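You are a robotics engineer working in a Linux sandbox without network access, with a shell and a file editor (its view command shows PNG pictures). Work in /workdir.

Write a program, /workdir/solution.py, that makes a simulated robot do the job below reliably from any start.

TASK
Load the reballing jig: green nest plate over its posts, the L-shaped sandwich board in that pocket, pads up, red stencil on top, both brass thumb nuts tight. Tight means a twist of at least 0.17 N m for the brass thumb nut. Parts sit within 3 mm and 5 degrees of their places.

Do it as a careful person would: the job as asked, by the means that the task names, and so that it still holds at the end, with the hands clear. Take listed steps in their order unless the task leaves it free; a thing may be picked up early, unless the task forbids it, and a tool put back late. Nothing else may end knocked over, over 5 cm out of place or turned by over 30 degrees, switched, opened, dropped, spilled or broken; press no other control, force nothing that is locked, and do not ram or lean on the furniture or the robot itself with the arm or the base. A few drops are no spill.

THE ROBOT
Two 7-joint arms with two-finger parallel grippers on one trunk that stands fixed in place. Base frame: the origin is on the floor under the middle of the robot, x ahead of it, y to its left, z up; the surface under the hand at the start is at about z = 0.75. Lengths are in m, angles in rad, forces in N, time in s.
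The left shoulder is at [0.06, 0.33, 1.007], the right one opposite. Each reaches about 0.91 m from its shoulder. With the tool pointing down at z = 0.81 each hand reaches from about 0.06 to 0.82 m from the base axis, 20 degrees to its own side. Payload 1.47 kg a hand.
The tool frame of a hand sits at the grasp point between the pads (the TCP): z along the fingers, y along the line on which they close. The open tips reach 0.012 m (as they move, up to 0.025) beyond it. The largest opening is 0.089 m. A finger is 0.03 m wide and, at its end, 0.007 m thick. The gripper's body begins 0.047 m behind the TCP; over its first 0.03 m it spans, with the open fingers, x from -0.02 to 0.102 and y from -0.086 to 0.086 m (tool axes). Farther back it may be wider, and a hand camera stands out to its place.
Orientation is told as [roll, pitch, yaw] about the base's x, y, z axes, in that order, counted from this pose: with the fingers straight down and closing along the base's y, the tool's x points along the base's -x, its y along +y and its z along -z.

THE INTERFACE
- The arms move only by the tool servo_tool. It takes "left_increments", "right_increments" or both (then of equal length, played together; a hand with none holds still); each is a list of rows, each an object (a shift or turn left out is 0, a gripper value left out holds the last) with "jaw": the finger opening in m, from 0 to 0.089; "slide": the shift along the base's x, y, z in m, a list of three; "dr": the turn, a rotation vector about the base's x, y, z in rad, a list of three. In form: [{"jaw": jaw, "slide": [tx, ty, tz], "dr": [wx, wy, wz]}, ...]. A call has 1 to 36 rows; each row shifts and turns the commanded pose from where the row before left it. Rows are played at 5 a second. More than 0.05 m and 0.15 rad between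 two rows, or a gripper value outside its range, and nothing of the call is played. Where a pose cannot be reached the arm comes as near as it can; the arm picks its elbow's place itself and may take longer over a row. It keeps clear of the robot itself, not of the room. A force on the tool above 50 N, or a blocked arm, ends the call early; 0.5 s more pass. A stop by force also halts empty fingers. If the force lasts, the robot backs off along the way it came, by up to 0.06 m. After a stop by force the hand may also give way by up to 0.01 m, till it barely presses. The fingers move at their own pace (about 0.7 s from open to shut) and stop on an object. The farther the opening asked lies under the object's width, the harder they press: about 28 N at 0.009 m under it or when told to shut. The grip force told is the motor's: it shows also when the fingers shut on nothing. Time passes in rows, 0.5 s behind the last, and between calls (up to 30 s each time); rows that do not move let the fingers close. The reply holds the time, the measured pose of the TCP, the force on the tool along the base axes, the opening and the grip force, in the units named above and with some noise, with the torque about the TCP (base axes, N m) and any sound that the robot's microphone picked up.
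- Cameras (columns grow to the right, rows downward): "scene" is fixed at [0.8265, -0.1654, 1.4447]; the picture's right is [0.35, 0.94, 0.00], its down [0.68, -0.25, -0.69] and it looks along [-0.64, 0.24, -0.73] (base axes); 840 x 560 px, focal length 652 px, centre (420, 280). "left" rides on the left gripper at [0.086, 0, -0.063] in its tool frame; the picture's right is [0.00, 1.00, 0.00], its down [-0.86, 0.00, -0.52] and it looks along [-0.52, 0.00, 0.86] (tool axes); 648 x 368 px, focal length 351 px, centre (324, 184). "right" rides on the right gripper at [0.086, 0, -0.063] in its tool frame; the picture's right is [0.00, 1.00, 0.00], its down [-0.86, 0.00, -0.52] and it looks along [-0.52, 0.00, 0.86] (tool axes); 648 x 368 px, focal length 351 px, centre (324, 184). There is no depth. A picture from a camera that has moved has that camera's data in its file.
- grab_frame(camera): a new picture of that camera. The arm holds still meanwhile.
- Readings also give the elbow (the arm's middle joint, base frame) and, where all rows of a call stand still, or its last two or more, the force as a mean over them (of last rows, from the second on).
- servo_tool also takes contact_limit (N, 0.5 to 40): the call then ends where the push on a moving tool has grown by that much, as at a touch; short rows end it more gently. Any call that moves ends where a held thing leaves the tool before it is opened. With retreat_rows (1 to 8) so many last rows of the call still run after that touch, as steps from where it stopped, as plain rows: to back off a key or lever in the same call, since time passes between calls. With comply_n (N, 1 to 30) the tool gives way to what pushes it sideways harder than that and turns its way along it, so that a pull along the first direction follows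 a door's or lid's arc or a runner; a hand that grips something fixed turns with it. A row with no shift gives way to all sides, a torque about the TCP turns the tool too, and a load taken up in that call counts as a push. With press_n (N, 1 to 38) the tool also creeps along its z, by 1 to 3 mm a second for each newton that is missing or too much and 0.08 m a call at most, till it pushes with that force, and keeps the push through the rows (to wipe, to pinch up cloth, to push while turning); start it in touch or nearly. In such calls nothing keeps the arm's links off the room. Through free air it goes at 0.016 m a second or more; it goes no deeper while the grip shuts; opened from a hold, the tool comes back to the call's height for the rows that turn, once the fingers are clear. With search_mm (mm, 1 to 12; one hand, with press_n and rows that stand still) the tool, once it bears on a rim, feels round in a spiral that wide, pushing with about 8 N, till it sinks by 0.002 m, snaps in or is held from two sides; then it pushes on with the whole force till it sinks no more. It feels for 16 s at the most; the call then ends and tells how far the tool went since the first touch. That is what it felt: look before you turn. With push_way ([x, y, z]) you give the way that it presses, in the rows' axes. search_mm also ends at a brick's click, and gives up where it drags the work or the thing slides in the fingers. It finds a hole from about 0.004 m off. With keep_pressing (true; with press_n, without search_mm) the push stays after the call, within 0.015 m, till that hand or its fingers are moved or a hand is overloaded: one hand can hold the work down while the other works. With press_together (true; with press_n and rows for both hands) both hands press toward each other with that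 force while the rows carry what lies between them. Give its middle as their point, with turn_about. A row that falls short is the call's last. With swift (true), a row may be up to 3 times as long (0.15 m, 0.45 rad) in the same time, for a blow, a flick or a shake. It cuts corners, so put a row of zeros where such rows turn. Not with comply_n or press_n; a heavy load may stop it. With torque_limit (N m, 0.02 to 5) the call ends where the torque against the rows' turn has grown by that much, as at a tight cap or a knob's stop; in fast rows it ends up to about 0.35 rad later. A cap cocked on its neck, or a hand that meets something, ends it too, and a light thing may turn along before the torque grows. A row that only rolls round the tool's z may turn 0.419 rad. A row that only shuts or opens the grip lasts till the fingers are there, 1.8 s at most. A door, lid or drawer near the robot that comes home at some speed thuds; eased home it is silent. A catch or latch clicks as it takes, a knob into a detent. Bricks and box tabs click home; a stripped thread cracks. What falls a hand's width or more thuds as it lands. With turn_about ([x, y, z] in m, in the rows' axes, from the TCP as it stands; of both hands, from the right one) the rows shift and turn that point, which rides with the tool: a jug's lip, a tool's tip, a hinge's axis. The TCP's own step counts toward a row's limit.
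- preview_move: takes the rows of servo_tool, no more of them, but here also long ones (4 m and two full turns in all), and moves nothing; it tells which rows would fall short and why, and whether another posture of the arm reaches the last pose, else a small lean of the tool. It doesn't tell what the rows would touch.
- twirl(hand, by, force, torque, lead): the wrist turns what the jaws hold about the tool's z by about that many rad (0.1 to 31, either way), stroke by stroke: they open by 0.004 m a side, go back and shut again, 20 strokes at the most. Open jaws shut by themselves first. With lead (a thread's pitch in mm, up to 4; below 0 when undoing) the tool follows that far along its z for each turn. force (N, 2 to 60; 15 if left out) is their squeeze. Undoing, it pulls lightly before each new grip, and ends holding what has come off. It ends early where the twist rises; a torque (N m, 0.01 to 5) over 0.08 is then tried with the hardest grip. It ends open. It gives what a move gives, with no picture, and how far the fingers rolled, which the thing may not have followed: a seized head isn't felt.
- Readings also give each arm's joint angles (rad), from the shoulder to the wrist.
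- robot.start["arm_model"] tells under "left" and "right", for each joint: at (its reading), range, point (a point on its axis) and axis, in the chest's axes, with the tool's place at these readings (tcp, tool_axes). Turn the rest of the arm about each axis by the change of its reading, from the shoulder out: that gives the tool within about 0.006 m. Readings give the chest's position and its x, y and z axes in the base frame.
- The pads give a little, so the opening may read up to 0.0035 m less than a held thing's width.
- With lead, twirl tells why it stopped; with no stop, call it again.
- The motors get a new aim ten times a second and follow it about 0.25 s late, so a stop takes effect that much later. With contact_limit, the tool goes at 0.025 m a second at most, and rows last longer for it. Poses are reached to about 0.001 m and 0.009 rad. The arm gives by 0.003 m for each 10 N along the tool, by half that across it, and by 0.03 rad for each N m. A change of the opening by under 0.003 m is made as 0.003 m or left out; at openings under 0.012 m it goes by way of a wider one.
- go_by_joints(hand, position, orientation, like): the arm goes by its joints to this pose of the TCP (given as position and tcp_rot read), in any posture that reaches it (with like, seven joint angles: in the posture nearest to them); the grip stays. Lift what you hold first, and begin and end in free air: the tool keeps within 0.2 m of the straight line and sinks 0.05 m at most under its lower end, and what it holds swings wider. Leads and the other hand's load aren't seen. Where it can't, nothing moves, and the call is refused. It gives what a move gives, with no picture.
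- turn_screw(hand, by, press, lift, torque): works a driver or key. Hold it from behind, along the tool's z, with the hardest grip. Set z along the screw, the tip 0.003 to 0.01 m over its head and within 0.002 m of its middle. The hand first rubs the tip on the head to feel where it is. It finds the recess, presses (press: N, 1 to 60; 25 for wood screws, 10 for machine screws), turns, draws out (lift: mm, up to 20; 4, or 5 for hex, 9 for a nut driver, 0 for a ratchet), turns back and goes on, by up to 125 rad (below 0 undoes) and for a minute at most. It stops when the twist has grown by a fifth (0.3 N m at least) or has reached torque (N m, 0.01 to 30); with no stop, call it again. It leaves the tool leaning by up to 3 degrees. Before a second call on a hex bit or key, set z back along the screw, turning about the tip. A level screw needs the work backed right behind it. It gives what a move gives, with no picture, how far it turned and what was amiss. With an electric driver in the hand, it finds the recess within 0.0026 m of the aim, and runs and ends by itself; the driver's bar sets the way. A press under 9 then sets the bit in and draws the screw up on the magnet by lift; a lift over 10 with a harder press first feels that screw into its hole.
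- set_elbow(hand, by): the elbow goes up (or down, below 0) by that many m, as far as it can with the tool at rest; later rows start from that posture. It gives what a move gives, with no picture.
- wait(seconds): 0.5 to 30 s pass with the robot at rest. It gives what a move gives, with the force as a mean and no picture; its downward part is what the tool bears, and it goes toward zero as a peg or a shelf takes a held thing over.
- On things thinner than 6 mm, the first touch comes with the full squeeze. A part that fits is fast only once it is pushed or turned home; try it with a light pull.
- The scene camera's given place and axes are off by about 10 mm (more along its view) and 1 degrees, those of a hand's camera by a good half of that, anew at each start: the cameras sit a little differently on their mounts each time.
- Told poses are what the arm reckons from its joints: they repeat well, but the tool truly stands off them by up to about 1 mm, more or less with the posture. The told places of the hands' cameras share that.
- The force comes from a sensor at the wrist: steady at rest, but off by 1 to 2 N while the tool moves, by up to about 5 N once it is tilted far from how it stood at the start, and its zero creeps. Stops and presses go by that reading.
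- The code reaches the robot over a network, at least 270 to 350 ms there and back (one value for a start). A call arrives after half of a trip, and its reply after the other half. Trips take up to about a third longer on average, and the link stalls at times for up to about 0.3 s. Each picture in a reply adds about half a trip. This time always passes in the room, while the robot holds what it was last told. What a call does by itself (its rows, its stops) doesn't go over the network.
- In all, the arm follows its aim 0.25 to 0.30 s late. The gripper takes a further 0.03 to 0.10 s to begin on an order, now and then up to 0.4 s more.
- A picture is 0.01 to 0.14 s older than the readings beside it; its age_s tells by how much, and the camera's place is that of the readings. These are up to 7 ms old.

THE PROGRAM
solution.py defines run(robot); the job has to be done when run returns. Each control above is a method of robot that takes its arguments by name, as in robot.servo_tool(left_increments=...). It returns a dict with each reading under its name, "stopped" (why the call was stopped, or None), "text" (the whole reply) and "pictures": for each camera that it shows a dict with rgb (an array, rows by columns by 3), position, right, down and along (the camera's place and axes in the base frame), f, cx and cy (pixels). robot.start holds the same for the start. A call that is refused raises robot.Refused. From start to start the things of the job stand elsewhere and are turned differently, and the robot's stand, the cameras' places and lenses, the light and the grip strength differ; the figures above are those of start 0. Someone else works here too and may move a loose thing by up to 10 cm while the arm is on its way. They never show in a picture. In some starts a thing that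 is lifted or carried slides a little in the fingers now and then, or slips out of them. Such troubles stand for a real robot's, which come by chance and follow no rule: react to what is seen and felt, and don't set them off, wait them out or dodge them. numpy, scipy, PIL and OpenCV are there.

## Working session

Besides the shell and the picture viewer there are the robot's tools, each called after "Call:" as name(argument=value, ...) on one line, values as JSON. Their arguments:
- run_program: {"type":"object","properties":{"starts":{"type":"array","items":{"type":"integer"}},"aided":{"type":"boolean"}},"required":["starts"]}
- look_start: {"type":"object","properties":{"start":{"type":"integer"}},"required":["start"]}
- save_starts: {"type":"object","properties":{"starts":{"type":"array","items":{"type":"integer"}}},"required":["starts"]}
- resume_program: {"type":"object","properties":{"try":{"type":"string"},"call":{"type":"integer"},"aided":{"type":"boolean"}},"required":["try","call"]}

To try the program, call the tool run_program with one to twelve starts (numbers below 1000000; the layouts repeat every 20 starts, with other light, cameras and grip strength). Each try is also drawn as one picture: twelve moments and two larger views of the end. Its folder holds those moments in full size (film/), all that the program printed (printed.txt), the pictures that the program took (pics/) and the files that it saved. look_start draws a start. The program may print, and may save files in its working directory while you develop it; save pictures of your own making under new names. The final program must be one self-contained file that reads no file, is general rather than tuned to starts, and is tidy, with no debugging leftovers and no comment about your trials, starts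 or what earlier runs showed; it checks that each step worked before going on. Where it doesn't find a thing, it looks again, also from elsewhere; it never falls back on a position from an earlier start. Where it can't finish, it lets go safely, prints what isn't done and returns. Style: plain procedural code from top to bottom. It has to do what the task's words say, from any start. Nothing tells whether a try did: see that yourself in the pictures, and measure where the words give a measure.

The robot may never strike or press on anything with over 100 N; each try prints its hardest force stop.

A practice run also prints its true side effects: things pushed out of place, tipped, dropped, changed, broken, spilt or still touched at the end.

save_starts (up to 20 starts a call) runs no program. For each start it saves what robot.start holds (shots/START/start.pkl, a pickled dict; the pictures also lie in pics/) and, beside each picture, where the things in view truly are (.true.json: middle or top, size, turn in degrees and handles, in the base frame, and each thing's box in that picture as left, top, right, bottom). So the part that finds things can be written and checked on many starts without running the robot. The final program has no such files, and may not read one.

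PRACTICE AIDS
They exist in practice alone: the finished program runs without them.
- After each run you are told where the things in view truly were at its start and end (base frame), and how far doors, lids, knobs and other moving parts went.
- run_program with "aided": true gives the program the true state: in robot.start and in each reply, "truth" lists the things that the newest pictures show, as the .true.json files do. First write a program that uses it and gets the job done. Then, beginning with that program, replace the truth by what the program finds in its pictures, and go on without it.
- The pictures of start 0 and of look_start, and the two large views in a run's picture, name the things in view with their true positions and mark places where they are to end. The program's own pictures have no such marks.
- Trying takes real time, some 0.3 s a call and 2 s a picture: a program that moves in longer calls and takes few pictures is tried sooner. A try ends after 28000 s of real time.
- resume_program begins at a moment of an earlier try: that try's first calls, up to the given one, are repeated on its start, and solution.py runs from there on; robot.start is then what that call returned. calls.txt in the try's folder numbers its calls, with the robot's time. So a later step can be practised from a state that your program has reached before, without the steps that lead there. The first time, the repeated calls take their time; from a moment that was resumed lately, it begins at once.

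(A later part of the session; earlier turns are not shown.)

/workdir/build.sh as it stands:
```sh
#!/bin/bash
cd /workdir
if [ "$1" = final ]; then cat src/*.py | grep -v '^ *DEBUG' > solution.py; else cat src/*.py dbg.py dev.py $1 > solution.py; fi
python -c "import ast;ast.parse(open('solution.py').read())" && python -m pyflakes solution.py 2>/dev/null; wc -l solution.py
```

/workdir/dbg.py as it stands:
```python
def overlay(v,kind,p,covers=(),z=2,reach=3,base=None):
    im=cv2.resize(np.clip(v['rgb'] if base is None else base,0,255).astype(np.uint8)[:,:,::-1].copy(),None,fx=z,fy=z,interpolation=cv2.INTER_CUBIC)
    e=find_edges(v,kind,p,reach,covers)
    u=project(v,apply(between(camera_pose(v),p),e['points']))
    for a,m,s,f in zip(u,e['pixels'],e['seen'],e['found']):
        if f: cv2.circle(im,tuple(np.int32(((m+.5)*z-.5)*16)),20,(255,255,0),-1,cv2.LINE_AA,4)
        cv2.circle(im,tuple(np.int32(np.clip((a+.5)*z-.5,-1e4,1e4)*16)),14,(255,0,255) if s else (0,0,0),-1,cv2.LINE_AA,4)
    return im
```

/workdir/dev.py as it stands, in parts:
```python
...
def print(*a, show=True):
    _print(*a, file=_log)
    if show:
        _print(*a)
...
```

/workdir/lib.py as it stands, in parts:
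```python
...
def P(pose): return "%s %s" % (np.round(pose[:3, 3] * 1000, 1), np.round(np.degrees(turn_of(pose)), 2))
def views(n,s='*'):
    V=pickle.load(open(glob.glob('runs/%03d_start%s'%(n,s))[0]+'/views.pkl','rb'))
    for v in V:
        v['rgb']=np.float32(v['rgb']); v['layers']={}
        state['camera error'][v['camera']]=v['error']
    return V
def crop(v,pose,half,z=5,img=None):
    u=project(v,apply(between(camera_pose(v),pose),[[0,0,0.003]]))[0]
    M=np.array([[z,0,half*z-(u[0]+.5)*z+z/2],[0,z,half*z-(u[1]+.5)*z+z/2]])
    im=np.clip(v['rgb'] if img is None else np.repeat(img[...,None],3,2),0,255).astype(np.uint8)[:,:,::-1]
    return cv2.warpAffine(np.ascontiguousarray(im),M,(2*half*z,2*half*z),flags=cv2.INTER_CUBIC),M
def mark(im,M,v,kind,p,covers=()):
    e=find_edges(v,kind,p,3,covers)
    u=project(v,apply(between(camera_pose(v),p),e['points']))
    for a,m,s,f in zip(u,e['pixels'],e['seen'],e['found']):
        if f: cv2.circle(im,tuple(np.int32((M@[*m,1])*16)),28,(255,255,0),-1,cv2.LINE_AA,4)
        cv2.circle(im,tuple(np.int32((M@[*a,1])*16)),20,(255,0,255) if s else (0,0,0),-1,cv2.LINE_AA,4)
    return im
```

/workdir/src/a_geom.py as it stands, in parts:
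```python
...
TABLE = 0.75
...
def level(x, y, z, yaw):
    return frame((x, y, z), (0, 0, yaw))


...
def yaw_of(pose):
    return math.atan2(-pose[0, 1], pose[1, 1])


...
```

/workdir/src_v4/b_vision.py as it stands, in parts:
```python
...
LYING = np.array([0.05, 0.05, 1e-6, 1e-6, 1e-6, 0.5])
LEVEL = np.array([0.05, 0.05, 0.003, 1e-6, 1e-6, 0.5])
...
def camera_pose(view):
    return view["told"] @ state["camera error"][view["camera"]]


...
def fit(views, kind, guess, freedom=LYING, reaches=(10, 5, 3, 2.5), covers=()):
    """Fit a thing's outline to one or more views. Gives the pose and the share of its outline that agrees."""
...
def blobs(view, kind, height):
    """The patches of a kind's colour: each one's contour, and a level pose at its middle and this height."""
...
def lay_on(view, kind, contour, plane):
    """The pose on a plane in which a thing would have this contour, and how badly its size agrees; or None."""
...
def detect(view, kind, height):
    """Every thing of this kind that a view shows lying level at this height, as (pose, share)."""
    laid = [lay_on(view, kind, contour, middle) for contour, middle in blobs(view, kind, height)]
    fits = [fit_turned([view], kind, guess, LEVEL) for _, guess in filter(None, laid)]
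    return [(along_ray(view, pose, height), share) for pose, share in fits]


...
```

```bash
cd /workdir && cat > t25.py <<'EOF'
exec(open('lib.py').read())
import sys
for s in (1045,1033,1039,1006,1028,1029,1032,1038):
    V=[v for v in views(35,s) if v['camera']!='scene'][:34]
    for kind in ('nest','stencil'):
        out=[]
        for v in V:
            for p,sh in detect(v,kind,TABLE):
                if sh<0.6: continue
                a=fit([v],kind,p,LYING,(12,6,3,2.5))[1]; b=fit([v],kind,p@level(0,0,0,math.pi),LYING,(12,6,3,2.5))[1]
                d=math.dist(camera_pose(v)[:3,3],p[:3,3])
                out.append((round(d,2),round(math.degrees(yaw_of(p))),round(a-b,2)))
        print(s,kind,' '.join('%s/%d/%.2f'%o for o in out))
EOF
timeout 550 python t25.py
```

```text
1045 nest 0.27/-56/0.27 0.19/-56/0.10 0.26/-56/0.32 0.26/-56/0.19 0.27/-56/0.29 0.18/-56/0.17
1045 stencil 0.28/175/0.13 0.19/175/0.08 0.28/-5/-0.29 0.28/175/0.19 0.28/175/0.13 0.19/175/0.13 0.28/175/0.13 0.19/175/0.11 0.28/-5/-0.24 0.28/175/0.18 0.28/175/0.10 0.19/175/0.12 0.28/175/0.12 0.19/175/0.12 0.28/-5/-0.31 0.28/-5/-0.16 0.28/175/0.10 0.19/175/0.12 0.28/175/0.13 0.19/175/0.04 0.28/-5/-0.34 0.28/175/0.17 0.28/175/0.10 0.19/175/0.12 0.28/175/0.15 0.19/175/0.09 0.28/-5/-0.27 0.28/175/0.15
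1033 nest 0.38/-18/0.34 0.26/-18/0.34 0.19/-18/0.24 0.26/-18/0.28 0.27/-18/0.29 0.27/-18/0.30 0.18/-18/0.35 0.23/-18/0.21 0.14/-18/0.22 0.18/90/-0.22 0.18/90/0.18 0.21/90/0.16 0.21/90/-0.01 0.21/90/-0.04 0.18/90/0.03 0.21/90/-0.05 0.21/90/-0.03 0.21/90/-0.02 0.21/90/0.01
1033 stencil 0.43/-174/0.12 0.27/-173/0.22 0.19/-173/0.19 0.27/-174/0.21 0.27/-173/0.21 0.27/-173/0.19 0.19/-173/0.21
1039 nest 0.25/77/0.21 0.17/77/0.23 0.25/78/0.23 0.17/77/0.23 0.25/77/0.21 0.17/77/0.23 0.24/77/0.22 0.25/77/0.27 0.24/77/0.35 0.16/77/0.36 0.25/77/0.25 0.31/77/0.17 0.22/77/0.23 0.12/77/0.25 0.16/90/-0.04 0.22/90/0.20
1039 stencil 0.27/-6/0.22 0.19/-6/0.20 0.27/-6/0.24 0.26/-6/0.21 0.27/-6/0.21 0.19/-6/0.20 0.36/-6/0.03
1006 nest 0.26/-91/0.35 0.18/-91/0.36 0.26/-91/0.25 0.26/-91/0.21 0.26/-91/0.17 0.18/-91/0.22 0.31/-91/0.24 0.23/-91/0.19 0.13/-91/0.22 0.17/90/-0.19 0.32/91/-0.08 0.43/-90/0.03 0.24/90/0.01 0.18/90/0.01
1006 stencil 0.28/-43/0.22 0.19/-43/0.28 0.27/-43/0.22 0.27/-43/0.22 0.27/-43/0.23 0.19/-43/0.28 0.28/-43/0.24 0.24/137/0.00 0.29/-43/0.27
1028 nest 0.36/78/0.26 0.3/78/0.19 0.35/78/0.15 0.29/78/0.30 0.28/78/0.36 0.19/78/0.36 0.27/78/0.26 0.27/78/0.24 0.27/78/0.13 0.19/78/0.22 0.24/78/0.21 0.14/78/0.26 0.19/90/0.10 0.31/90/0.02 0.24/90/-0.08 0.19/90/-0.01
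1028 stencil 0.27/-118/0.18 0.27/-118/0.20 0.19/-118/0.23 0.27/-118/0.21 0.27/-118/0.23 0.27/-118/0.21 0.19/-118/0.19 0.37/-118/0.22 0.24/-118/0.20 0.14/-118/0.20
1029 nest 0.38/-97/0.24 0.26/-97/0.30 0.18/-97/0.35 0.26/-97/0.28 0.26/-97/0.21 0.27/-97/0.21 0.19/-97/0.23 0.24/-97/0.22 0.14/-97/0.23 0.18/90/-0.18 0.18/90/0.14 0.24/90/-0.02
1029 stencil 0.44/149/0.13 0.27/148/0.20 0.19/149/0.18 0.27/149/0.24 0.27/149/0.19 0.27/149/0.23 0.19/149/0.20 0.24/149/0.20 0.12/150/0.22 0.21/150/0.21 0.21/150/0.21 0.21/150/0.23 0.28/149/0.19
1032 nest 0.4/18/0.11 0.31/18/0.19 0.27/18/0.27 0.52/21/0.00 0.26/18/0.22 0.18/18/0.37 0.26/18/0.23 0.26/18/0.23 0.26/18/0.20 0.18/18/0.21 0.23/18/0.21 0.13/18/0.22 0.18/90/0.12 0.34/-90/0.09 0.39/90/0.08 0.35/90/-0.06
1032 stencil 0.36/180/0.16 0.27/179/0.27 0.18/179/0.19 0.26/179/0.27 0.26/179/0.13 0.27/179/0.18 0.18/179/0.26
1038 nest 0.35/80/0.30 0.32/80/0.22 0.26/80/0.34 0.19/80/0.36 0.27/80/0.25 0.27/80/0.23 0.27/80/0.21 0.19/80/0.22 0.34/80/0.05 0.24/80/0.21 0.14/80/0.22 0.18/90/0.27 0.17/90/-0.12 0.33/91/-0.01
1038 stencil 0.38/-170/0.16 0.46/-170/0.01 0.26/-170/0.20 0.18/-170/0.20 0.25/-170/0.20 0.26/-170/0.22 0.26/-170/0.27 0.18/-170/0.19 0.27/-170/0.19 0.21/-170/0.24 0.24/-170/0.20 0.14/-170/0.20 0.19/90/0.00 0.19/-90/-0.07
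```

```bash
cd /workdir && cat > t26.py <<'EOF'
exec(open('lib.py').read())
V=[v for v in views(35,1045) if v['camera']=='right']
v=V[2]; kind='stencil'; ims=[]
for contour,middle in blobs(v,kind,TABLE):
    l=lay_on(v,kind,contour,middle)
    if not l: continue
    g=l[1]; print('guess',P(g))
    for t in (0,math.pi):
        p,s=fit([v],kind,g@level(0,0,0,t),LEVEL,(11,6,3,2.5)); print(t,P(p),s)
        ims.append(mark(*crop(v,p,100,4),v,kind,p))
        for u in (0,math.pi):
            q,s=fit([v],kind,p@level(0,0,0,u),LEVEL,(3,2.5)); print('   ',u,P(q),s)
cv2.imwrite('v/a.png',np.hstack(ims))
EOF
python t26.py
```

```text
guess [ 651.9 -137.1  750. ] [  0.     0.   174.83]
0 [ 648.6 -136.6  744.6] [ -0.     0.   174.85] 0.7738095238095238
    0 [ 648.4 -136.6  744.4] [ -0.     0.   174.85] 0.7678571428571429
    3.141592653589793 [ 646.5 -136.3  742.9] [-0.   -0.   -5.11] 0.7857142857142857
3.141592653589793 [ 646.7 -136.4  743.6] [ 0.   -0.   -5.12] 0.7857142857142857
    0 [ 646.4 -136.3  743. ] [ 0.  -0.  -5.1] 0.7857142857142857
    3.141592653589793 [ 647.  -136.4  743. ] [ -0.    -0.   174.86] 0.8511904761904762
```

View /workdir/v/a.png

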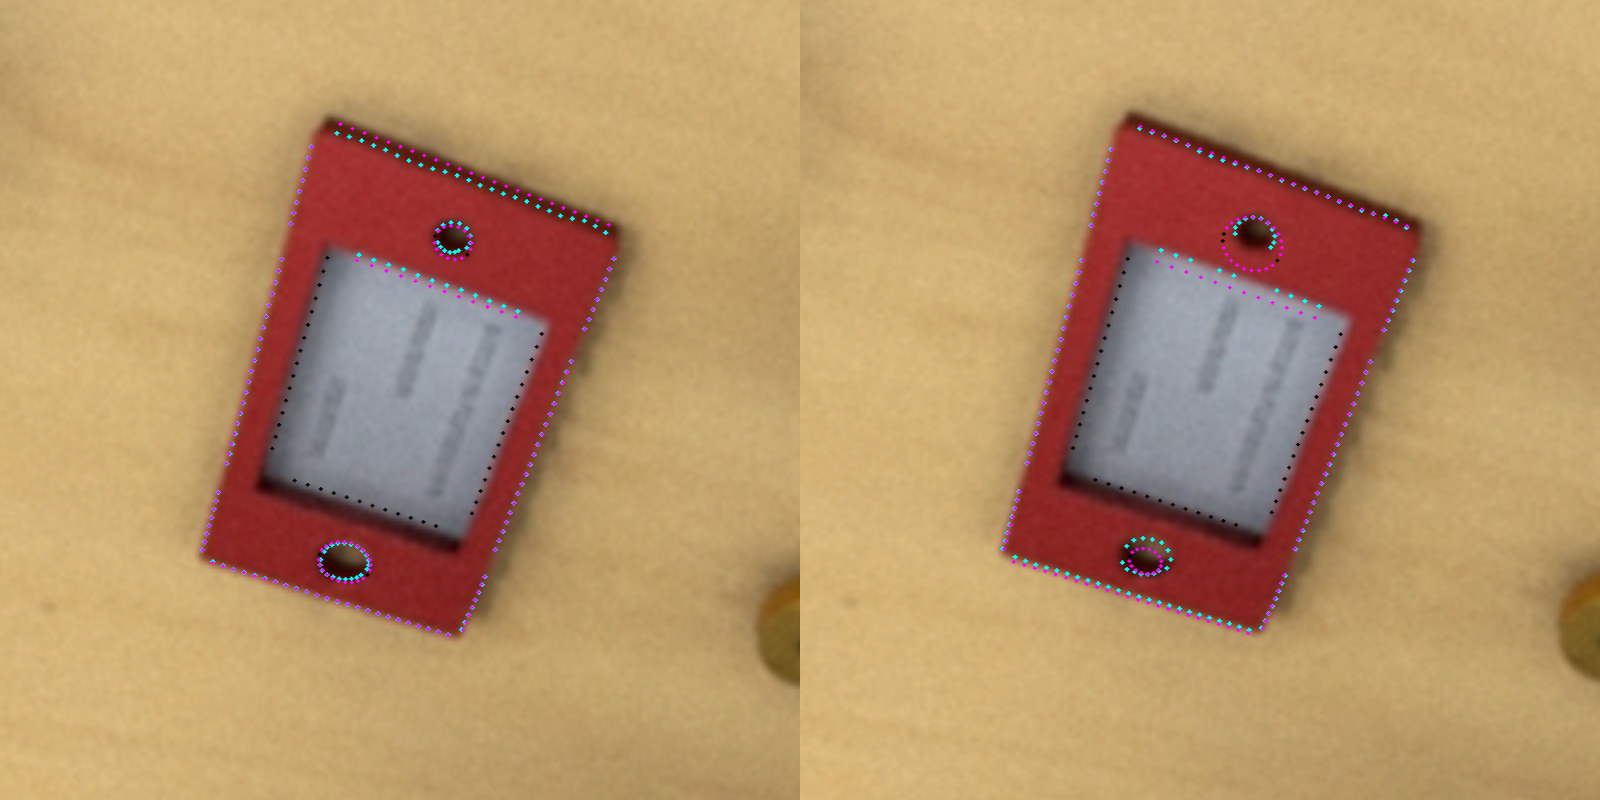

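```bash
cd /workdir && ./build.sh
```

```text
1762 solution.py
```

Call:
run_program(starts=[1045,1033,1040,1041,1042,1043,1044,1047,1050,1051,1054,1055], aided=true)

```text
start 1045: the program ran to its end; ended at 953 s after 348 calls; force stops 0; side effects: none; picture: runs/036_start1045/film.png
truly, at the start (base frame, m): green nest plate middle [0.618, 0.205, 0.755], turned 124.0 degrees; sandwich board middle [0.587, -0.018, 0.752], turned -135.0 degrees; red stencil middle [0.667, -0.13, 0.754], turned -5.0 degrees; brass thumb nut middle [0.641, -0.224, 0.757], turned 81.0 degrees; brass thumb nut middle [0.58, 0.11, 0.757], turned -68.0 degrees; drinking glass middle [0.812, 0.305, 0.793], turned 90.0 degrees; reballing jig middle [0.715, 0.02, 0.774], turned -90.0 degrees
truly, at the end (base frame, m): green nest plate middle [0.71, 0.016, 0.773], turned -91.0 degrees; red stencil middle [0.709, 0.016, 0.783], turned -91.0 degrees; brass thumb nut middle [0.709, -0.023, 0.794], turned 1.0 degrees; brass thumb nut middle [0.71, 0.055, 0.794], turned -27.0 degrees
truly, parts that move: second right small parts cabinet drawer slides from 0 (shut) to 125 (open) mm: 0 at the start, 0 to 0 on the way, 0 at the end; third right small parts cabinet drawer slides from 0 (shut) to 125 (open) mm: 0 at the start, 0 to 0 on the way, 0 at the end
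The left camera fits its views to 0.23 px.
The right camera fits its views to 0.40 px.
The nest is in its place.
The board is in its place.
The stencil has slipped out of the fingers.
The stencil is in its place.
The nut 1 is in its place.
The nut 2 is in its place.
The jig is loaded and both nuts are tight.

start 1033: the program ran to its end; ended at 926 s after 332 calls; force stops 0; side effects: none; picture: runs/036_start1033/film.png
truly, at the start (base frame, m): green nest plate middle [0.397, 0.24, 0.755], turned 162.0 degrees; sandwich board middle [0.389, 0.131, 0.752], turned -76.0 degrees; red stencil middle [0.419, -0.151, 0.754], turned 6.0 degrees; brass thumb nut middle [0.291, -0.071, 0.757], turned 155.0 degrees; brass thumb nut middle [0.317, -0.002, 0.757], turned 36.0 degrees; board brush middle [0.59, -0.128, 0.753], turned 121.0 degrees; reballing jig middle [0.465, 0.07, 0.774], turned -90.0 degrees; press weight middle [0.665, -0.19, 0.776], turned 66.0 degrees; drinking glass middle [0.562, 0.355, 0.793], turned 90.0 degrees; old phone screen middle [0.61, -0.335, 0.751], turned 90.0 degrees; steel parts dish middle [0.665, -0.015, 0.758], turned 90.0 degrees; polishing cloth middle [0.614, 0.106, 0.75], its own corners [[0.699, 0.066, 0.751], [0.653, 0.186, 0.75], [0.532, 0.146, 0.751], [0.578, 0.026, 0.75]], 100% lying open; battery charger plug middle [0.63, 0.44, 0.806], turned 0.0 degrees; logic board middle [0.61, -0.465, 0.751], turned 92.0 degrees; yellow spudger middle [0.76, -0.303, 0.757], turned 90.0 degrees
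truly, at the end (base frame, m): green nest plate middle [0.485, 0.063, 0.773], turned -100.0 degrees; red stencil middle [0.485, 0.063, 0.783], turned -100.0 degrees; brass thumb nut middle [0.478, 0.025, 0.794], turned 49.0 degrees; brass thumb nut middle [0.491, 0.101, 0.794], turned 85.0 degrees; logic board middle [0.61, -0.465, 0.751], turned 92.0 degrees; old phone screen middle [0.61, -0.335, 0.751], turned 90.0 degrees; logic board middle [0.61, -0.54, 0.751], turned 88.0 degrees
The left camera fits its views to 0.41 px.
The right camera fits its views to 0.25 px.
The nest is in its place.
The board is in its place.
The stencil is in its place.
The nut 1 stopped 2 mm short.
The nut 1 doesn't sit well in the fingers.
The nut 1 is in its place.
The nut 2 is in its place.
The jig is loaded and both nuts are tight.

start 1040: the program ran to its end; ended at 788 s after 267 calls; force stops 0; side effects: none; picture: runs/036_start1040/film.png
truly, at the start (base frame, m): green nest plate middle [0.326, 0.09, 0.755], turned -95.0 degrees; sandwich board middle [0.456, -0.174, 0.752], turned -45.0 degrees; red stencil middle [0.296, -0.083, 0.754], turned -177.0 degrees; brass thumb nut middle [0.257, 0.042, 0.757], turned -71.0 degrees; brass thumb nut middle [0.425, 0.125, 0.757], turned 32.0 degrees; press weight middle [0.615, -0.24, 0.776], turned 66.0 degrees; board brush middle [0.54, -0.178, 0.753], turned 121.0 degrees; old phone screen middle [0.56, -0.385, 0.751], turned 90.0 degrees; blunt opening shim middle [0.737, -0.23, 0.754], turned 90.0 degrees; yellow spudger middle [0.71, -0.353, 0.757], turned 90.0 degrees; steel parts dish middle [0.615, -0.065, 0.758], turned 90.0 degrees; plastic pry card middle [0.716, -0.352, 0.753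], turned 90.0 degrees; drinking glass middle [0.512, 0.305, 0.793], turned 90.0 degrees; right mat lid middle [0.715, -0.424, 0.759], turned to -0.0 degrees (shut 0.0, open 150.0); middle mat lid middle [0.715, -0.466, 0.759], turned to -0.0 degrees (shut 0.0, open 150.0); logic board middle [0.56, -0.515, 0.751], turned 92.0 degrees
truly, at the end (base frame, m): green nest plate middle [0.411, 0.022, 0.773], turned -92.0 degrees; red stencil middle [0.411, 0.022, 0.783], turned -92.0 degrees; brass thumb nut middle [0.409, -0.017, 0.794], turned -33.0 degrees; brass thumb nut middle [0.412, 0.061, 0.794], turned 115.0 degrees; old phone screen middle [0.56, -0.385, 0.751], turned 90.0 degrees
truly, parts that move: right mat lid turns from 0 (shut) to 150 (open) degrees: -0 at the start, -0 to -0 on the way, -0 at the end; middle mat lid turns from 0 (shut) to 150 (open) degrees: -0 at the start, -0 to -0 on the way, -0 at the end
The left camera fits its views to 0.41 px.
The right camera fits its views to 0.16 px.
The nest is in its place.
The board is in its place.
The stencil is in its place.
The nut 1 is in its place.
The nut 2 is in its place.
The jig is loaded and both nuts are tight.

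start 1041: the program ran to its end; ended at 833 s after 316 calls; force stops 0; side effects: none; picture: runs/036_start1041/film.png
truly, at the start (base frame, m): green nest plate middle [0.377, 0.17, 0.755], turned 15.0 degrees; sandwich board middle [0.482, 0.176, 0.752], turned 120.0 degrees; red stencil middle [0.471, -0.241, 0.754], turned -10.0 degrees; brass thumb nut middle [0.406, -0.098, 0.757], turned -179.0 degrees; brass thumb nut middle [0.322, 0.01, 0.757], turned -49.0 degrees; reballing jig middle [0.465, 0.02, 0.774], turned -90.0 degrees; drinking glass middle [0.562, 0.305, 0.793], turned 90.0 degrees; board brush middle [0.59, -0.178, 0.753], turned 121.0 degrees; polishing cloth middle [0.614, 0.056, 0.75], its own corners [[0.699, 0.016, 0.751], [0.653, 0.136, 0.75], [0.532, 0.096, 0.751], [0.578, -0.024, 0.75]], 100% lying open; battery charger plug middle [0.63, 0.39, 0.806], turned 0.0 degrees; press weight middle [0.665, -0.24, 0.776], turned 66.0 degrees; old phone screen middle [0.61, -0.385, 0.751], turned 90.0 degrees; battery charger cord middle [0.705, 0.293, 0.759]; steel parts dish middle [0.665, -0.065, 0.758], turned 90.0 degrees; spare battery middle [0.75, 0.145, 0.752], turned 93.0 degrees; spare battery middle [0.745, 0.225, 0.752], turned 86.0 degrees
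truly, at the end (base frame, m): green nest plate middle [0.464, 0.019, 0.773], turned -89.0 degrees; red stencil middle [0.464, 0.019, 0.783], turned -89.0 degrees; brass thumb nut middle [0.465, -0.02, 0.794], turned 117.0 degrees; brass thumb nut middle [0.463, 0.058, 0.794], turned -77.0 degrees; drinking glass middle [0.562, 0.305, 0.793], turned 90.0 degrees; battery charger plug middle [0.63, 0.39, 0.806], turned 0.0 degrees
The left camera fits its views to 0.30 px.
The right camera fits its views to 0.17 px.
The nest is in its place.
The board is in its place.
The jig isn't seen where it was.
The stencil is in its place.
The nut 1 is in its place.
The nut 2 is in its place.
The jig is loaded and both nuts are tight.

start 1042: the program ran to its end; ended at 873 s after 318 calls; force stops 0; side effects: none; picture: runs/036_start1042/film.png
truly, at the start (base frame, m): green nest plate middle [0.476, 0.181, 0.755], turned -111.0 degrees; sandwich board middle [0.37, 0.189, 0.752], turned 103.0 degrees; red stencil middle [0.502, -0.194, 0.754], turned 90.0 degrees; brass thumb nut middle [0.339, -0.103, 0.757], turned -175.0 degrees; brass thumb nut middle [0.44, -0.092, 0.757], turned 5.0 degrees; drinking glass middle [0.562, 0.305, 0.793], turned 90.0 degrees; board brush middle [0.59, -0.178, 0.753], turned 121.0 degrees; reballing jig middle [0.465, 0.02, 0.774], turned -90.0 degrees; press weight middle [0.665, -0.24, 0.776], turned 66.0 degrees; battery charger plug middle [0.63, 0.39, 0.806], turned 0.0 degrees; polishing cloth middle [0.614, 0.056, 0.75], its own corners [[0.699, 0.016, 0.751], [0.653, 0.136, 0.75], [0.532, 0.096, 0.751], [0.578, -0.024, 0.75]], 100% lying open; steel parts dish middle [0.665, -0.065, 0.758],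 turned 90.0 degrees; old phone screen middle [0.61, -0.385, 0.751], turned 90.0 degrees; battery charger cord middle [0.705, 0.293, 0.759]; spare battery middle [0.745, 0.225, 0.752], turned 86.0 degrees; spare battery middle [0.75, 0.145, 0.752], turned 93.0 degrees
truly, at the end (base frame, m): green nest plate middle [0.465, 0.02, 0.773], turned -89.0 degrees; red stencil middle [0.465, 0.019, 0.783], turned -89.0 degrees; brass thumb nut middle [0.465, -0.019, 0.794], turned -4.0 degrees; brass thumb nut middle [0.464, 0.059, 0.794], turned -83.0 degrees; drinking glass middle [0.562, 0.305, 0.793], turned 90.0 degrees; battery charger plug middle [0.63, 0.39, 0.806], turned 0.0 degrees; old phone screen middle [0.61, -0.385, 0.751], turned 90.0 degrees; logic board middle [0.61, -0.515, 0.751], turned 92.0 degrees
truly, parts that move: third right small parts cabinet drawer slides from 0 (shut) to 125 (open) mm: 0 at the start, 0 to 0 on the way, 0 at the end; bottom right small parts cabinet drawer slides from 0 (shut) to 125 (open) mm: 0 at the start, 0 to 0 on the way, 0 at the end; right mat lid turns from 0 (shut) to 150 (open) degrees: -0 at the start, -0 to -0 on the way, -0 at the end
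The left camera fits its views to 0.27 px.
The right camera fits its views to 0.32 px.
The nest is in its place.
The board is in its place.
The stencil is in its place.
The nut 1 is in its place.
The jig isn't seen where it was.
The nut 2 is in its place.
The jig is loaded and both nuts are tight.

start 1043: the program ran to its end; ended at 936 s after 336 calls; force stops 0; side effects: none; picture: runs/036_start1043/film.png
truly, at the start (base frame, m): green nest plate middle [0.43, 0.154, 0.755], turned 65.0 degrees; sandwich board middle [0.25, -0.017, 0.752], turned -69.0 degrees; red stencil middle [0.274, -0.132, 0.754], turned -104.0 degrees; brass thumb nut middle [0.435, -0.194, 0.757], turned -160.0 degrees; brass thumb nut middle [0.315, 0.141, 0.757], turned -83.0 degrees; drinking glass middle [0.512, 0.305, 0.793], turned 90.0 degrees; reballing jig middle [0.415, 0.02, 0.774], turned -90.0 degrees; polishing cloth middle [0.564, 0.056, 0.75], its own corners [[0.649, 0.016, 0.751], [0.603, 0.136, 0.75], [0.482, 0.096, 0.751], [0.528, -0.024, 0.75]], 100% lying open; battery charger plug middle [0.58, 0.39, 0.806], turned 0.0 degrees; board brush middle [0.54, -0.178, 0.753], turned 121.0 degrees; battery charger cord middle [0.655, 0.293, 0.759]; spare battery middle [0.7, 0.145, 0.752], turned 93.0 degrees; spare battery middle [0.695, 0.225, 0.752], turned 86.0 degrees; steel parts dish middle [0.615, -0.065, 0.758], turned 90.0 degrees; press weight middle [0.615, -0.24, 0.776], turned 66.0 degrees
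truly, at the end (base frame, m): green nest plate middle [0.414, 0.02, 0.773], turned -89.0 degrees; red stencil middle [0.414, 0.021, 0.783], turned -88.0 degrees; brass thumb nut middle [0.415, -0.018, 0.794], turned 68.0 degrees; brass thumb nut middle [0.413, 0.059, 0.794], turned 88.0 degrees; drinking glass middle [0.512, 0.305, 0.793], turned 90.0 degrees; old phone screen middle [0.56, -0.385, 0.751], turned 90.0 degrees
The left camera fits its views to 0.36 px.
The right camera fits its views to 0.29 px.
The nest is in its place.
The board is in its place.
The jig isn't seen where it was.
The stencil is in its place.
The jig isn't seen where it was.
The nut 1 is in its place.
The nut 2 is in its place.
The jig is loaded and both nuts are tight.

start 1044: the program ran to its end; ended at 936 s after 347 calls; force stops 0; side effects: none; picture: runs/036_start1044/film.png
truly, at the start (base frame, m): green nest plate middle [0.457, 0.093, 0.755], turned 30.0 degrees; sandwich board middle [0.506, -0.346, 0.752], turned -140.0 degrees; red stencil middle [0.414, -0.196, 0.754], turned -11.0 degrees; brass thumb nut middle [0.358, -0.078, 0.757], turned 26.0 degrees; brass thumb nut middle [0.408, -0.366, 0.757], turned -59.0 degrees; old phone screen middle [0.61, -0.485, 0.751], turned 90.0 degrees; reballing jig middle [0.465, -0.08, 0.774], turned -90.0 degrees; board brush middle [0.59, -0.278, 0.753], turned 121.0 degrees; press weight middle [0.665, -0.34, 0.776], turned 66.0 degrees; drinking glass middle [0.562, 0.205, 0.793], turned 90.0 degrees; logic board middle [0.61, -0.615, 0.751], turned 92.0 degrees; polishing cloth middle [0.614, -0.044, 0.75], its own corners [[0.699, -0.084, 0.751], [0.653, 0.036, 0.75], [0.532, -0.004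, 0.751], [0.578, -0.124, 0.75]], 100% lying open; logic board middle [0.61, -0.69, 0.751], turned 88.0 degrees
truly, at the end (base frame, m): green nest plate middle [0.465, -0.08, 0.773], turned -90.0 degrees; red stencil middle [0.465, -0.08, 0.783], turned -90.0 degrees; brass thumb nut middle [0.464, -0.041, 0.794], turned 34.0 degrees; brass thumb nut middle [0.464, -0.119, 0.794], turned -133.0 degrees; old phone screen middle [0.61, -0.485, 0.751], turned 90.0 degrees; board brush middle [0.59, -0.278, 0.753], turned 121.0 degrees
The left camera fits its views to 0.39 px.
The right camera fits its views to 0.34 px.
The nest has slipped out of the fingers.
The nest has slipped out of the fingers.
The nest is in its place.
The board is in its place.
The stencil is in its place.
The nut 1 is in its place.
The nut 2 is in its place.
The jig is loaded and both nuts are tight.

start 1047: the program ran to its end; ended at 922 s after 316 calls; force stops 0; side effects: none; picture: runs/036_start1047/film.png
truly, at the start (base frame, m): green nest plate middle [0.408, 0.198, 0.755], turned -148.0 degrees; sandwich board middle [0.355, 0.042, 0.752], turned 143.0 degrees; red stencil middle [0.449, -0.235, 0.754], turned 92.0 degrees; brass thumb nut middle [0.514, -0.194, 0.757], turned -122.0 degrees; brass thumb nut middle [0.401, -0.098, 0.757], turned -64.0 degrees; reballing jig middle [0.515, 0.02, 0.774], turned -90.0 degrees; drinking glass middle [0.612, 0.305, 0.793], turned 90.0 degrees; polishing cloth middle [0.664, 0.057, 0.75], its own corners [[0.749, 0.016, 0.751], [0.703, 0.136, 0.75], [0.582, 0.096, 0.751], [0.628, -0.024, 0.75]], 100% lying open; battery charger plug middle [0.68, 0.39, 0.806], turned 0.0 degrees; steel parts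 dish middle [0.715, -0.065, 0.758], turned 90.0 degrees; battery charger cord middle [0.755, 0.293, 0.759]; spare battery middle [0.8, 0.145, 0.752], turned 93.0 degrees; board brush middle [0.64, -0.178, 0.753], turned 121.0 degrees; spare battery middle [0.795, 0.225, 0.752], turned 86.0 degrees
truly, at the end (base frame, m): green nest plate middle [0.512, 0.008, 0.773], turned -92.0 degrees; red stencil middle [0.512, 0.008, 0.783], turned -92.0 degrees; brass thumb nut middle [0.51, -0.031, 0.794], turned 146.0 degrees; brass thumb nut middle [0.513, 0.047, 0.794], turned -171.0 degrees
truly, parts that move: third right small parts cabinet drawer slides from 0 (shut) to 125 (open) mm: 0 at the start, 0 to 0 on the way, 0 at the end; second right small parts cabinet drawer slides from 0 (shut) to 125 (open) mm: 0 at the start, 0 to 0 on the way, 0 at the end; bottom right small parts cabinet drawer slides from 0 (shut) to 125 (open) mm: 0 at the start, 0 to 0 on the way, 0 at the end
The left camera fits its views to 0.60 px.
The right camera fits its views to 0.75 px.
The nest has slipped out of the fingers.
The nest is in its place.
The board is in its place.
The stencil is in its place.
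The nut 1 is in its place.
The nut 2 stopped 2 mm short.
The nut 2 is in its place.
The jig is loaded and both nuts are tight.

start 1050: the program ran to its end; ended at 789 s after 258 calls; force stops 0; side effects: none; picture: runs/036_start1050/film.png
truly, at the start (base frame, m): green nest plate middle [0.436, 0.23, 0.755], turned 107.0 degrees; sandwich board middle [0.321, -0.143, 0.752], turned 32.0 degrees; red stencil middle [0.365, 0.026, 0.754], turned -91.0 degrees; brass thumb nut middle [0.294, 0.226, 0.757], turned -35.0 degrees; brass thumb nut middle [0.512, 0.243, 0.757], turned 151.0 degrees; drinking glass middle [0.562, 0.355, 0.793], turned 90.0 degrees; battery charger plug middle [0.63, 0.44, 0.806], turned 0.0 degrees; battery charger cord middle [0.705, 0.343, 0.759]; board brush middle [0.59, -0.128, 0.753], turned 121.0 degrees; reballing jig middle [0.465, 0.07, 0.774], turned -90.0 degrees; spare battery middle [0.745, 0.275, 0.752], turned 86.0 degrees; press weight middle [0.665, -0.19, 0.776], turned 66.0 degrees; steel parts dish middle [0.665, -0.015, 0.758], turned 90.0 degrees; polishing cloth middle [0.614, 0.106, 0.75], its own corners [[0.699, 0.066, 0.751], [0.653, 0.186, 0.75], [0.532, 0.146, 0.751], [0.578, 0.026, 0.75]], 100% lying open; spare battery middle [0.75, 0.195, 0.752], turned 93.0 degrees; old phone screen middle [0.61, -0.335, 0.751], turned 90.0 degrees
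truly, at the end (base frame, m): green nest plate middle [0.463, 0.071, 0.773], turned -91.0 degrees; red stencil middle [0.463, 0.071, 0.783], turned -91.0 degrees; brass thumb nut middle [0.462, 0.032, 0.794], turned 47.0 degrees; brass thumb nut middle [0.463, 0.11, 0.794], turned -113.0 degrees; drinking glass middle [0.562, 0.355, 0.793], turned 90.0 degrees; battery charger plug middle [0.63, 0.44, 0.806], turned 0.0 degrees
The left camera fits its views to 0.42 px.
The right camera fits its views to 0.45 px.
The nest is in its place.
The board is in its place.
The stencil is in its place.
The nut 1 is in its place.
The nut 2 is in its place.
The jig is loaded and both nuts are tight.

start 1051: the program ran to its end; ended at 792 s after 257 calls; force stops 0; side effects: none; picture: runs/036_start1051/film.png
truly, at the start (base frame, m): green nest plate middle [0.462, 0.298, 0.755], turned 86.0 degrees; sandwich board middle [0.364, 0.102, 0.752], turned -41.0 degrees; red stencil middle [0.402, -0.121, 0.754], turned -120.0 degrees; brass thumb nut middle [0.433, 0.105, 0.757], turned -131.0 degrees; brass thumb nut middle [0.472, 0.0, 0.757], turned -43.0 degrees; reballing jig middle [0.515, 0.12, 0.774], turned -90.0 degrees; drinking glass middle [0.612, 0.405, 0.793], turned 90.0 degrees; board brush middle [0.64, -0.078, 0.753], turned 121.0 degrees; polishing cloth middle [0.664, 0.156, 0.75], its own corners [[0.749, 0.116, 0.751], [0.703, 0.236, 0.75], [0.582, 0.196, 0.751], [0.628, 0.076, 0.75]], 100% lying open; press weight middle [0.715, -0.14, 0.776], turned 66.0 degrees; battery charger plug middle [0.68, 0.49, 0.806], turned 0.0 degrees; old phone screen middle [0.66, -0.285, 0.751], turned 90.0 degrees; battery charger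 cord middle [0.755, 0.393, 0.759]; steel parts dish middle [0.715, 0.035, 0.758], turned 90.0 degrees; spare battery middle [0.795, 0.325, 0.752], turned 86.0 degrees; spare battery middle [0.8, 0.245, 0.752], turned 93.0 degrees
truly, at the end (base frame, m): green nest plate middle [0.515, 0.12, 0.773], turned -92.0 degrees; red stencil middle [0.515, 0.12, 0.783], turned -92.0 degrees; brass thumb nut middle [0.516, 0.159, 0.794], turned -131.0 degrees; brass thumb nut middle [0.514, 0.081, 0.794], turned -174.0 degrees
truly, parts that move: third right small parts cabinet drawer slides from 0 (shut) to 125 (open) mm: 0 at the start, 0 to 0 on the way, 0 at the end
The left camera fits its views to 0.43 px.
The right camera fits its views to 0.32 px.
The nest is in its place.
The board is in its place.
The stencil is in its place.
The nut 1 is in its place.
The nut 2 is in its place.
The jig is loaded and both nuts are tight.

start 1054: the program ran to its end; ended at 1111 s after 423 calls; force stops 0; side effects: none; picture: runs/036_start1054/film.png
truly, at the start (base frame, m): green nest plate middle [0.398, 0.174, 0.755], turned -113.0 degrees; sandwich board middle [0.286, -0.022, 0.752], turned -44.0 degrees; red stencil middle [0.438, -0.213, 0.754], turned -89.0 degrees; brass thumb nut middle [0.363, -0.078, 0.757], turned -148.0 degrees; brass thumb nut middle [0.306, 0.162, 0.757], turned 108.0 degrees; drinking glass middle [0.512, 0.305, 0.793], turned 90.0 degrees; board brush middle [0.54, -0.178, 0.753], turned 121.0 degrees; battery charger plug middle [0.58, 0.39, 0.806], turned 0.0 degrees; reballing jig middle [0.415, 0.02, 0.774], turned -90.0 degrees; press weight middle [0.615, -0.24, 0.776], turned 66.0 degrees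; steel parts dish middle [0.615, -0.065, 0.758], turned 90.0 degrees; battery charger cord middle [0.655, 0.293, 0.759]; polishing cloth middle [0.564, 0.056, 0.75], its own corners [[0.649, 0.016, 0.751], [0.603, 0.136, 0.75], [0.482, 0.096, 0.751], [0.528, -0.024, 0.75]], 100% lying open; spare battery middle [0.695, 0.225, 0.752], turned 86.0 degrees; old phone screen middle [0.56, -0.385, 0.751], turned 90.0 degrees; spare battery middle [0.7, 0.145, 0.752], turned 93.0 degrees
truly, at the end (base frame, m): green nest plate middle [0.415, 0.02, 0.773], turned -89.0 degrees; red stencil middle [0.415, 0.02, 0.783], turned -89.0 degrees; brass thumb nut middle [0.416, -0.019, 0.794], turned 102.0 degrees; brass thumb nut middle [0.413, 0.059, 0.794], turned -150.0 degrees; drinking glass middle [0.512, 0.305, 0.793], turned 90.0 degrees; battery charger plug middle [0.58, 0.39, 0.806], turned 0.0 degrees
truly, parts that move: right mat lid turns from 0 (shut) to 150 (open) degrees: -0 at the start, -0 to -0 on the way, -0 at the end
The left camera fits its views to 0.26 px.
The right camera fits its views to 0.22 px.
The nest has slipped out of the fingers.
The nest is in its place.
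The board is in its place.
The stencil is in its place.
The nut 1 has slipped out of the fingers.
The nut 1 is in its place.
The nut 2 has slipped out of the fingers.
The nut 2 is in its place.
The jig is loaded and both nuts are tight.

start 1055: the program ran to its end; ended at 794 s after 257 calls; force stops 0; side effects: none; picture: runs/036_start1055/film.png
truly, at the start (base frame, m): green nest plate middle [0.329, 0.099, 0.755], turned 126.0 degrees; sandwich board middle [0.452, 0.086, 0.752], turned -160.0 degrees; red stencil middle [0.296, -0.233, 0.754], turned -160.0 degrees; brass thumb nut middle [0.267, -0.064, 0.757], turned -111.0 degrees; brass thumb nut middle [0.391, -0.164, 0.757], turned 62.0 degrees; reballing jig middle [0.415, -0.03, 0.774], turned -90.0 degrees; drinking glass middle [0.512, 0.255, 0.793], turned 90.0 degrees; board brush middle [0.54, -0.228, 0.753], turned 121.0 degrees; polishing cloth middle [0.564, 0.006, 0.75], its own corners [[0.649, -0.034, 0.751], [0.603, 0.086, 0.75], [0.482, 0.046, 0.751], [0.528, -0.074, 0.75]], 100% lying open; press weight middle [0.615, -0.29, 0.776], turned 66.0 degrees; steel parts dish middle [0.615, -0.115, 0.758], turned 90.0 degrees; battery charger plug middle [0.58, 0.34, 0.806], turned 0.0 degrees; old phone screen middle [0.56, -0.435, 0.751], turned 90.0 degrees; battery charger cord middle [0.655, 0.243, 0.759]; spare battery middle [0.7, 0.095, 0.752], turned 93.0 degrees; spare battery middle [0.695, 0.175, 0.752], turned 86.0 degrees
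truly, at the end (base frame, m): green nest plate middle [0.415, -0.03, 0.773], turned -90.0 degrees; red stencil middle [0.415, -0.03, 0.783], turned -90.0 degrees; brass thumb nut middle [0.414, 0.009, 0.794], turned -164.0 degrees; brass thumb nut middle [0.415, -0.069, 0.794], turned -18.0 degrees; old phone screen middle [0.56, -0.435, 0.751], turned 90.0 degrees; logic board middle [0.56, -0.565, 0.751], turned 92.0 degrees; board brush middle [0.54, -0.228, 0.753], turned 121.0 degrees; press weight middle [0.615, -0.29, 0.776], turned 66.0 degrees
The left camera fits its views to 0.23 px.
The right camera fits its views to 0.32 px.
The nest is in its place.
The board is in its place.
The stencil is in its place.
The nut 1 is in its place.
The nut 2 is in its place.
The jig is loaded and both nuts are tight.
```

```bash
cd /workdir; for s in 1041 1042 1043; do echo == $s; grep -v '^   \.' runs/036_start$s/debug.txt | grep -B3 -A0 "isn't seen" | cut -c1-200; done; echo; grep -v '^   \.' runs/036_start1033/debug.txt | sed -n '/stencil is in its place/,$p' | cut -c1-190 | head -60
```

```text
== 1041
[236] reached {'place': (0, 0, 0, 0.0556), 'side': 3.141592653589793, 'lean': 0, 'slack': 0.012, 'margin': 0.004} -0.0 -0.0003 [  0.   -0.  -22.2] [  -0.   -0. -180.]
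[244] #26 in hand stencil right [465.8  20.6 817.6] [ 0.42 -0.59 89.96] share 1.00 | [ -0.6  -0.  -22.1] [  0.83   0.   179.86]
[244] #27 measure nest right [464.4  20.  768. ] [ 0.    0.   88.22] share 0.33 | [0.5 1.1 0. ] [ 0.    0.   -1.83]
The jig isn't seen where it was.
== 1042
[544] reached {'place': (0.0, 0.0, np.float64(1.0471975511965976), 0.024), 'side': 3.141592653589793, 'lean': 0, 'slack': 0.012, 'margin': 0.004} 0.0001 -0.0002 [ -0.1   0.  -29.9] [  0.   0. 120.]
[552] #53 in hand nut 2 left [487.6 -38.1 811.2] [   0.17    0.16 -100.54] share 0.95 | [ -0.6   0.4 -29.2] [  0.  -0. 120.]
[552] #54 measure stencil left [463.7  20.6 779. ] [ 0.    0.   90.69] share 0.57 | [-0.4  0.6  0. ] [0.   0.   0.24]
The jig isn't seen where it was.
== 1043
[233] reached {'place': (0, 0, 0, 0.0556), 'side': 3.141592653589793, 'lean': 0, 'slack': 0.012, 'margin': 0.004} -0.0004 -0.0006 [  0.4  -0.  -23.9] [  -0.   -0. -180.]
[240] #22 in hand stencil left [413.1  19.2 816.1] [ 0.43 -0.25 90.15] share 1.00 | [  0.1   0.  -23.8] [  -0.68    0.   -179.95]
[240] #23 measure nest left [415.4  19.1 768. ] [ 0.    0.   92.15] share 0.30 | [ 0.1 -1.9  0. ] [0.   0.   2.11]
The jig isn't seen where it was.
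--
[362] reached {'place': (-0.0, 0.0, np.float64(2.0943951023931953), 0.024), 'side': 0, 'lean': 0, 'slack': 0.012, 'margin': 0.004} -0.0007 -0.0001 [  0.7   0.  -28.8] [  -0.   -0. -120.]
[370] #37 in hand nut 1 right [436.7  82.5 812.6] [ -0.11   0.21 107.3 ] share 0.94 | [ -0.5   0.  -27.9] [   0.   -0. -120.]
[370] #38 measure stencil right [415.3  19.9 779. ] [ 0.    0.   89.66] share 0.53 | [ 0.5 -0.3  0. ] [ 0.    0.   -0.19]
The jig isn't seen where it was.

The stencil is in its place.
[257] #25 measure nut left [317.6  -3.2 750. ] [  -0.     -0.   -128.17] share 0.98 | [ 5.3 -0.8  0. ] [0. 0. 0.]
[257] grip left {'place': (0.0, 0.0, np.float64(0.7853981633974483), 0.024), 'side': 3.141592653589793, 'lean': 0, 'slack': 0.012, 'margin': 0.004}
[262] #26 measure nut left [317.6  -2.9 750. ] [ 0.  0. -0.] share 0.93 | [-0.   0.3  0. ] [ 0.  0. -0.]
[272] touch 0.0005 0.004
[273] reached {'place': (0.0, 0.0, np.float64(0.7853981633974483), 0.024), 'side': 3.141592653589793, 'lean': 0, 'slack': 0.012, 'margin': 0.004} -0.0005 0.0004 [  0.5   0.  -31.2] [  0.   0
[280] #27 in hand nut 1 left [492.6  94.2 808.6] [  0.12   0.02 -73.51] share 0.94 | [  0.5  -0.2 -30.7] [  0.  -0. 135.]
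[280] #28 measure stencil left [466.   69.1 779. ] [ 0.    0.   90.09] share 1.00 | [-0.1  0.3  0. ] [ 0.    0.   -0.12]
[285] #29 in hand nut 1 left [465.5 108.5 799.4] [  0.14  -0.1  -73.51] share 0.88 | [  1.3  -0.3 -31.3] [  0.  -0. 135.]
[285] #30 measure stencil left [466.1  68.8 779. ] [ 0.    0.   90.09] share 0.99 | [-0.3 -0.1  0. ] [0.   0.   0.01]
[287] #31 in hand nut 1 left [466.5 107.8 800.4] [  0.14  -0.1  -73.51] share 0.85 | [  1.   -0.2 -31. ] [  0.  -0. 135.]
[287] #32 measure stencil left [466.2  68.9 779. ] [ 0.   0.  90.1] share 1.00 | [ 0.1 -0.1  0. ] [0.   0.   0.01]
[290] lowered nut 1 0.0034
[310] searched -0.0023
[310] #33 measure stencil left [466.1  68.8 779. ] [ 0.    0.   89.89] share 0.96 | [-0.1  0.1  0. ] [ 0.   0.  -0.2]
[310] #34 nut height nut 1 left [466.5 108.  794.3] [-0.    0.   89.89] share 0.74 | [ 0.1 -0.3  1.5] [-0.  0. -0.]
The nut 1 stopped 2 mm short.
[314] #35 in hand nut 1 left [492.9  93.7 809. ] [ -0.27  -0.29 -73.8 ] share 0.62 | [  1.7  -0.3 -30.4] [ -0.  -0. 135.]
      TRUE [0.493, 0.094, 0.816] yaw -39.0 tilt 12 [0.806, 0.825]
The nut 1 doesn't sit well in the fingers.
[314] lay [436.8 171.4 781. ] [ -0.    -0.   157.21] [436. 172. 750.] [ -0.    -0.   -67.79]
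[338] #36 examined nut left [435.7 173.1 750.5] [-2.03  0.06 -0.01] share 0.84 | [-0.9  1.3  0.5] [-2.03  0.06 -0.01]
      tilt 2 middle [435.7 173.3 757.5]
[345] #37 measure stencil left [486.1  62.5 779. ] [ 0.    0.   81.64] share 1.00 | [ -6.2 -20.    0. ] [ 0.    0.   -8.25]
[357] #38 measure nut right [436.4 174.6 750. ] [ 0.  0. -0.] share 0.60 | [0.7 1.5 0. ] [ 0.  0. -0.]
[360] #39 measure nut right [436.  174.4 750. ] [ 0.  0. -0.] share 1.00 | [0.3 1.3 0. ] [ 0.  0. -0.]
[360] grip right {'place': (0.0, 0.0, np.float64(1.5707963267948966), 0.024), 'side': 0, 'lean': 0, 'slack': 0.012, 'margin': 0.004}
[365] #40 measure nut right [436.3 174.4 750. ] [0. 0. 0.] share 0.98 | [ 0.2 -0.   0. ] [0. 0. 0.]
[374] touch -0.0002 0.004
[376] reached {'place': (0.0, 0.0, np.float64(1.5707963267948966), 0.024), 'side': 0, 'lean': 0, 'slack': 0.012, 'margin': 0.004} -0.0008 -0.0005 [  0.8   0.  -29.2] [  0.   0. -90.]
[385] #41 in hand nut 1 right [514.1 122.7 811.3] [  0.27  -0.11 134.72] share 0.89 | [  0.7  -0.1 -29.3] [ -0.  -0. -90.]
[385] #42 measure stencil right [486.3  63.9 779. ] [ 0.    0.   81.21] share 0.87 | [ 1.4 -0.1  0. ] [ 0.    0.   -0.43]
[390] #43 in hand nut 1 right [492.5 102.8 800.6] [  0.2   -0.08 135.07] share 0.94 | [  0.1  -0.1 -28.8] [ -0.  -0. -90.]
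[390] #44 measure stencil right [486.3  63.6 779. ] [ 0.    0.   81.33] share 0.95 | [-0.3 -0.1  0. ] [0.   0.   0.12]
[396] #45 in hand nut 1 right [492.8 102.7 799.9] [  0.2   -0.08 135.13] share 0.94 | [ -0.2  -0.1 -28.5] [ -0.  -0. -90.]
[396] #46 measure stencil right [486.4  63.7 779. ] [ 0.    0.   81.34] share 0.98 | [ 0.1 -0.1  0. ] [0.   0.   0.01]
[402] #47 in hand nut 1 right [491.7 102.  799.2] [  0.2   -0.08 135.07] share 0.95 | [ -0.2  -0.1 -28.6] [ -0.   0. -90.]
[402] #48 measure stencil right [486.4  63.7 779. ] [ 0.    0.   81.35] share 0.95 | [0.1 0.  0. ] [0. 0. 0.]
[407] #49 in hand nut 1 right [492.9 103.  799.9] [  0.15  -0.22 135.13] share 0.95 | [ -0.3  -0.2 -28.4] [ -0.   0. -90.]
[407] #50 measure stencil right [486.5  63.8 779. ] [ 0.    0.   81.36] share 0.98 | [ 0.1 -0.1  0. ] [0.   0.   0.01]
[409] #51 in hand nut 1 right [492.4 101.8 799.9] [  0.15  -0.22 135.13] share 0.95 | [ -0.2  -0.2 -28.5] [ -0.   0. -90.]
[409] #52 measure stencil right [486.5  63.4 779. ] [ 0.    0.   81.32] share 0.97 | [-0.4 -0.1  0. ] [ 0.    0.   -0.04]
[413] lowered nut 1 0.0005
[413] #53 measure stencil right [486.5  63.8 779. ] [ 0.    0.   80.91] share 0.73 | [0.3 0.1 0. ] [ 0.    0.   -0.41]
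[413] #54 nut height nut 1 right [492.2 102.4 793.5] [-0.    0.   80.91] share 0.94 | [0.  0.5 0.7] [-0.  0.  0.]
[417] #55 measure stencil right [486.4  63.5 779. ] [ 0.    0.   81.07] share 0.97 | [-0.3  0.   0. ] [0.   0.   0.17]
[471] twirl 13.003 6 None 0.22
[473] #56 measure stencil right [486.5  64.2 779. ] [ 0.   0.  81.2] share 0.83 | [0.7 0.  0. ] [0.   0.   0.12]
[524] twirl 13.003 6 None 0.22
[526] #57 measure stencil right [486.6  64.3 779. ] [ 0.    0.   81.45] share 0.77 | [ 0. -0.  0.] [0.   0.   0.25]
[586] twirl 11.659 7 the twist at the wrist rose to the torque asked for 0.22
[590] #58 measure stencil right [486.6  64.6 779. ] [ 0.    0.   81.34] share 0.83 | [ 0.3 -0.   0. ] [ 0.    0.   -0.11]
[596] #59 measure stencil right [486.8  64.4 779. ] [ 0.   0.  81.5] share 1.00 | [-0.1 -0.2  0. ] [0.   0.   0.16]
[596] #60 nut height nut 1 right [492.  103.1 787.2] [-0.  -0.  81.5] share 0.88 | [0.  0.6 0.2] [-0.  0.  0.]
The nut 1 is in its place.
[609] #61 measure nut left [292.3 -70.9 750. ] [  -0.     -0.   -131.78] share 0.95 | [6.  0.1 0. ] [ 0.  0. -0.]
[609] grip left {'place': (0.0, 0.0, np.float64(0.7853981633974483), 0.024), 'side': 3.141592653589793, 'lean': 0, 'slack': 0.012, 'margin': 0.004}
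[614] #62 measure nut left [292.3 -70.8 750. ] [ 0.   0.  47.3] share 0.93 | [0.  0.1 0. ] [ 0.   0.  47.3]
[619] touch -0.0014 0.004
[620] reached {'place': (0.0, 0.0, np.float64(0.7853981633974483), 0.024), 'side': 3.141592653589793, 'lean': 0, 'slack': 0.012, 'margin': 0.004} -0.0002 -0.0007 [  0.2   0.  -28.8] [ -0.  -
```

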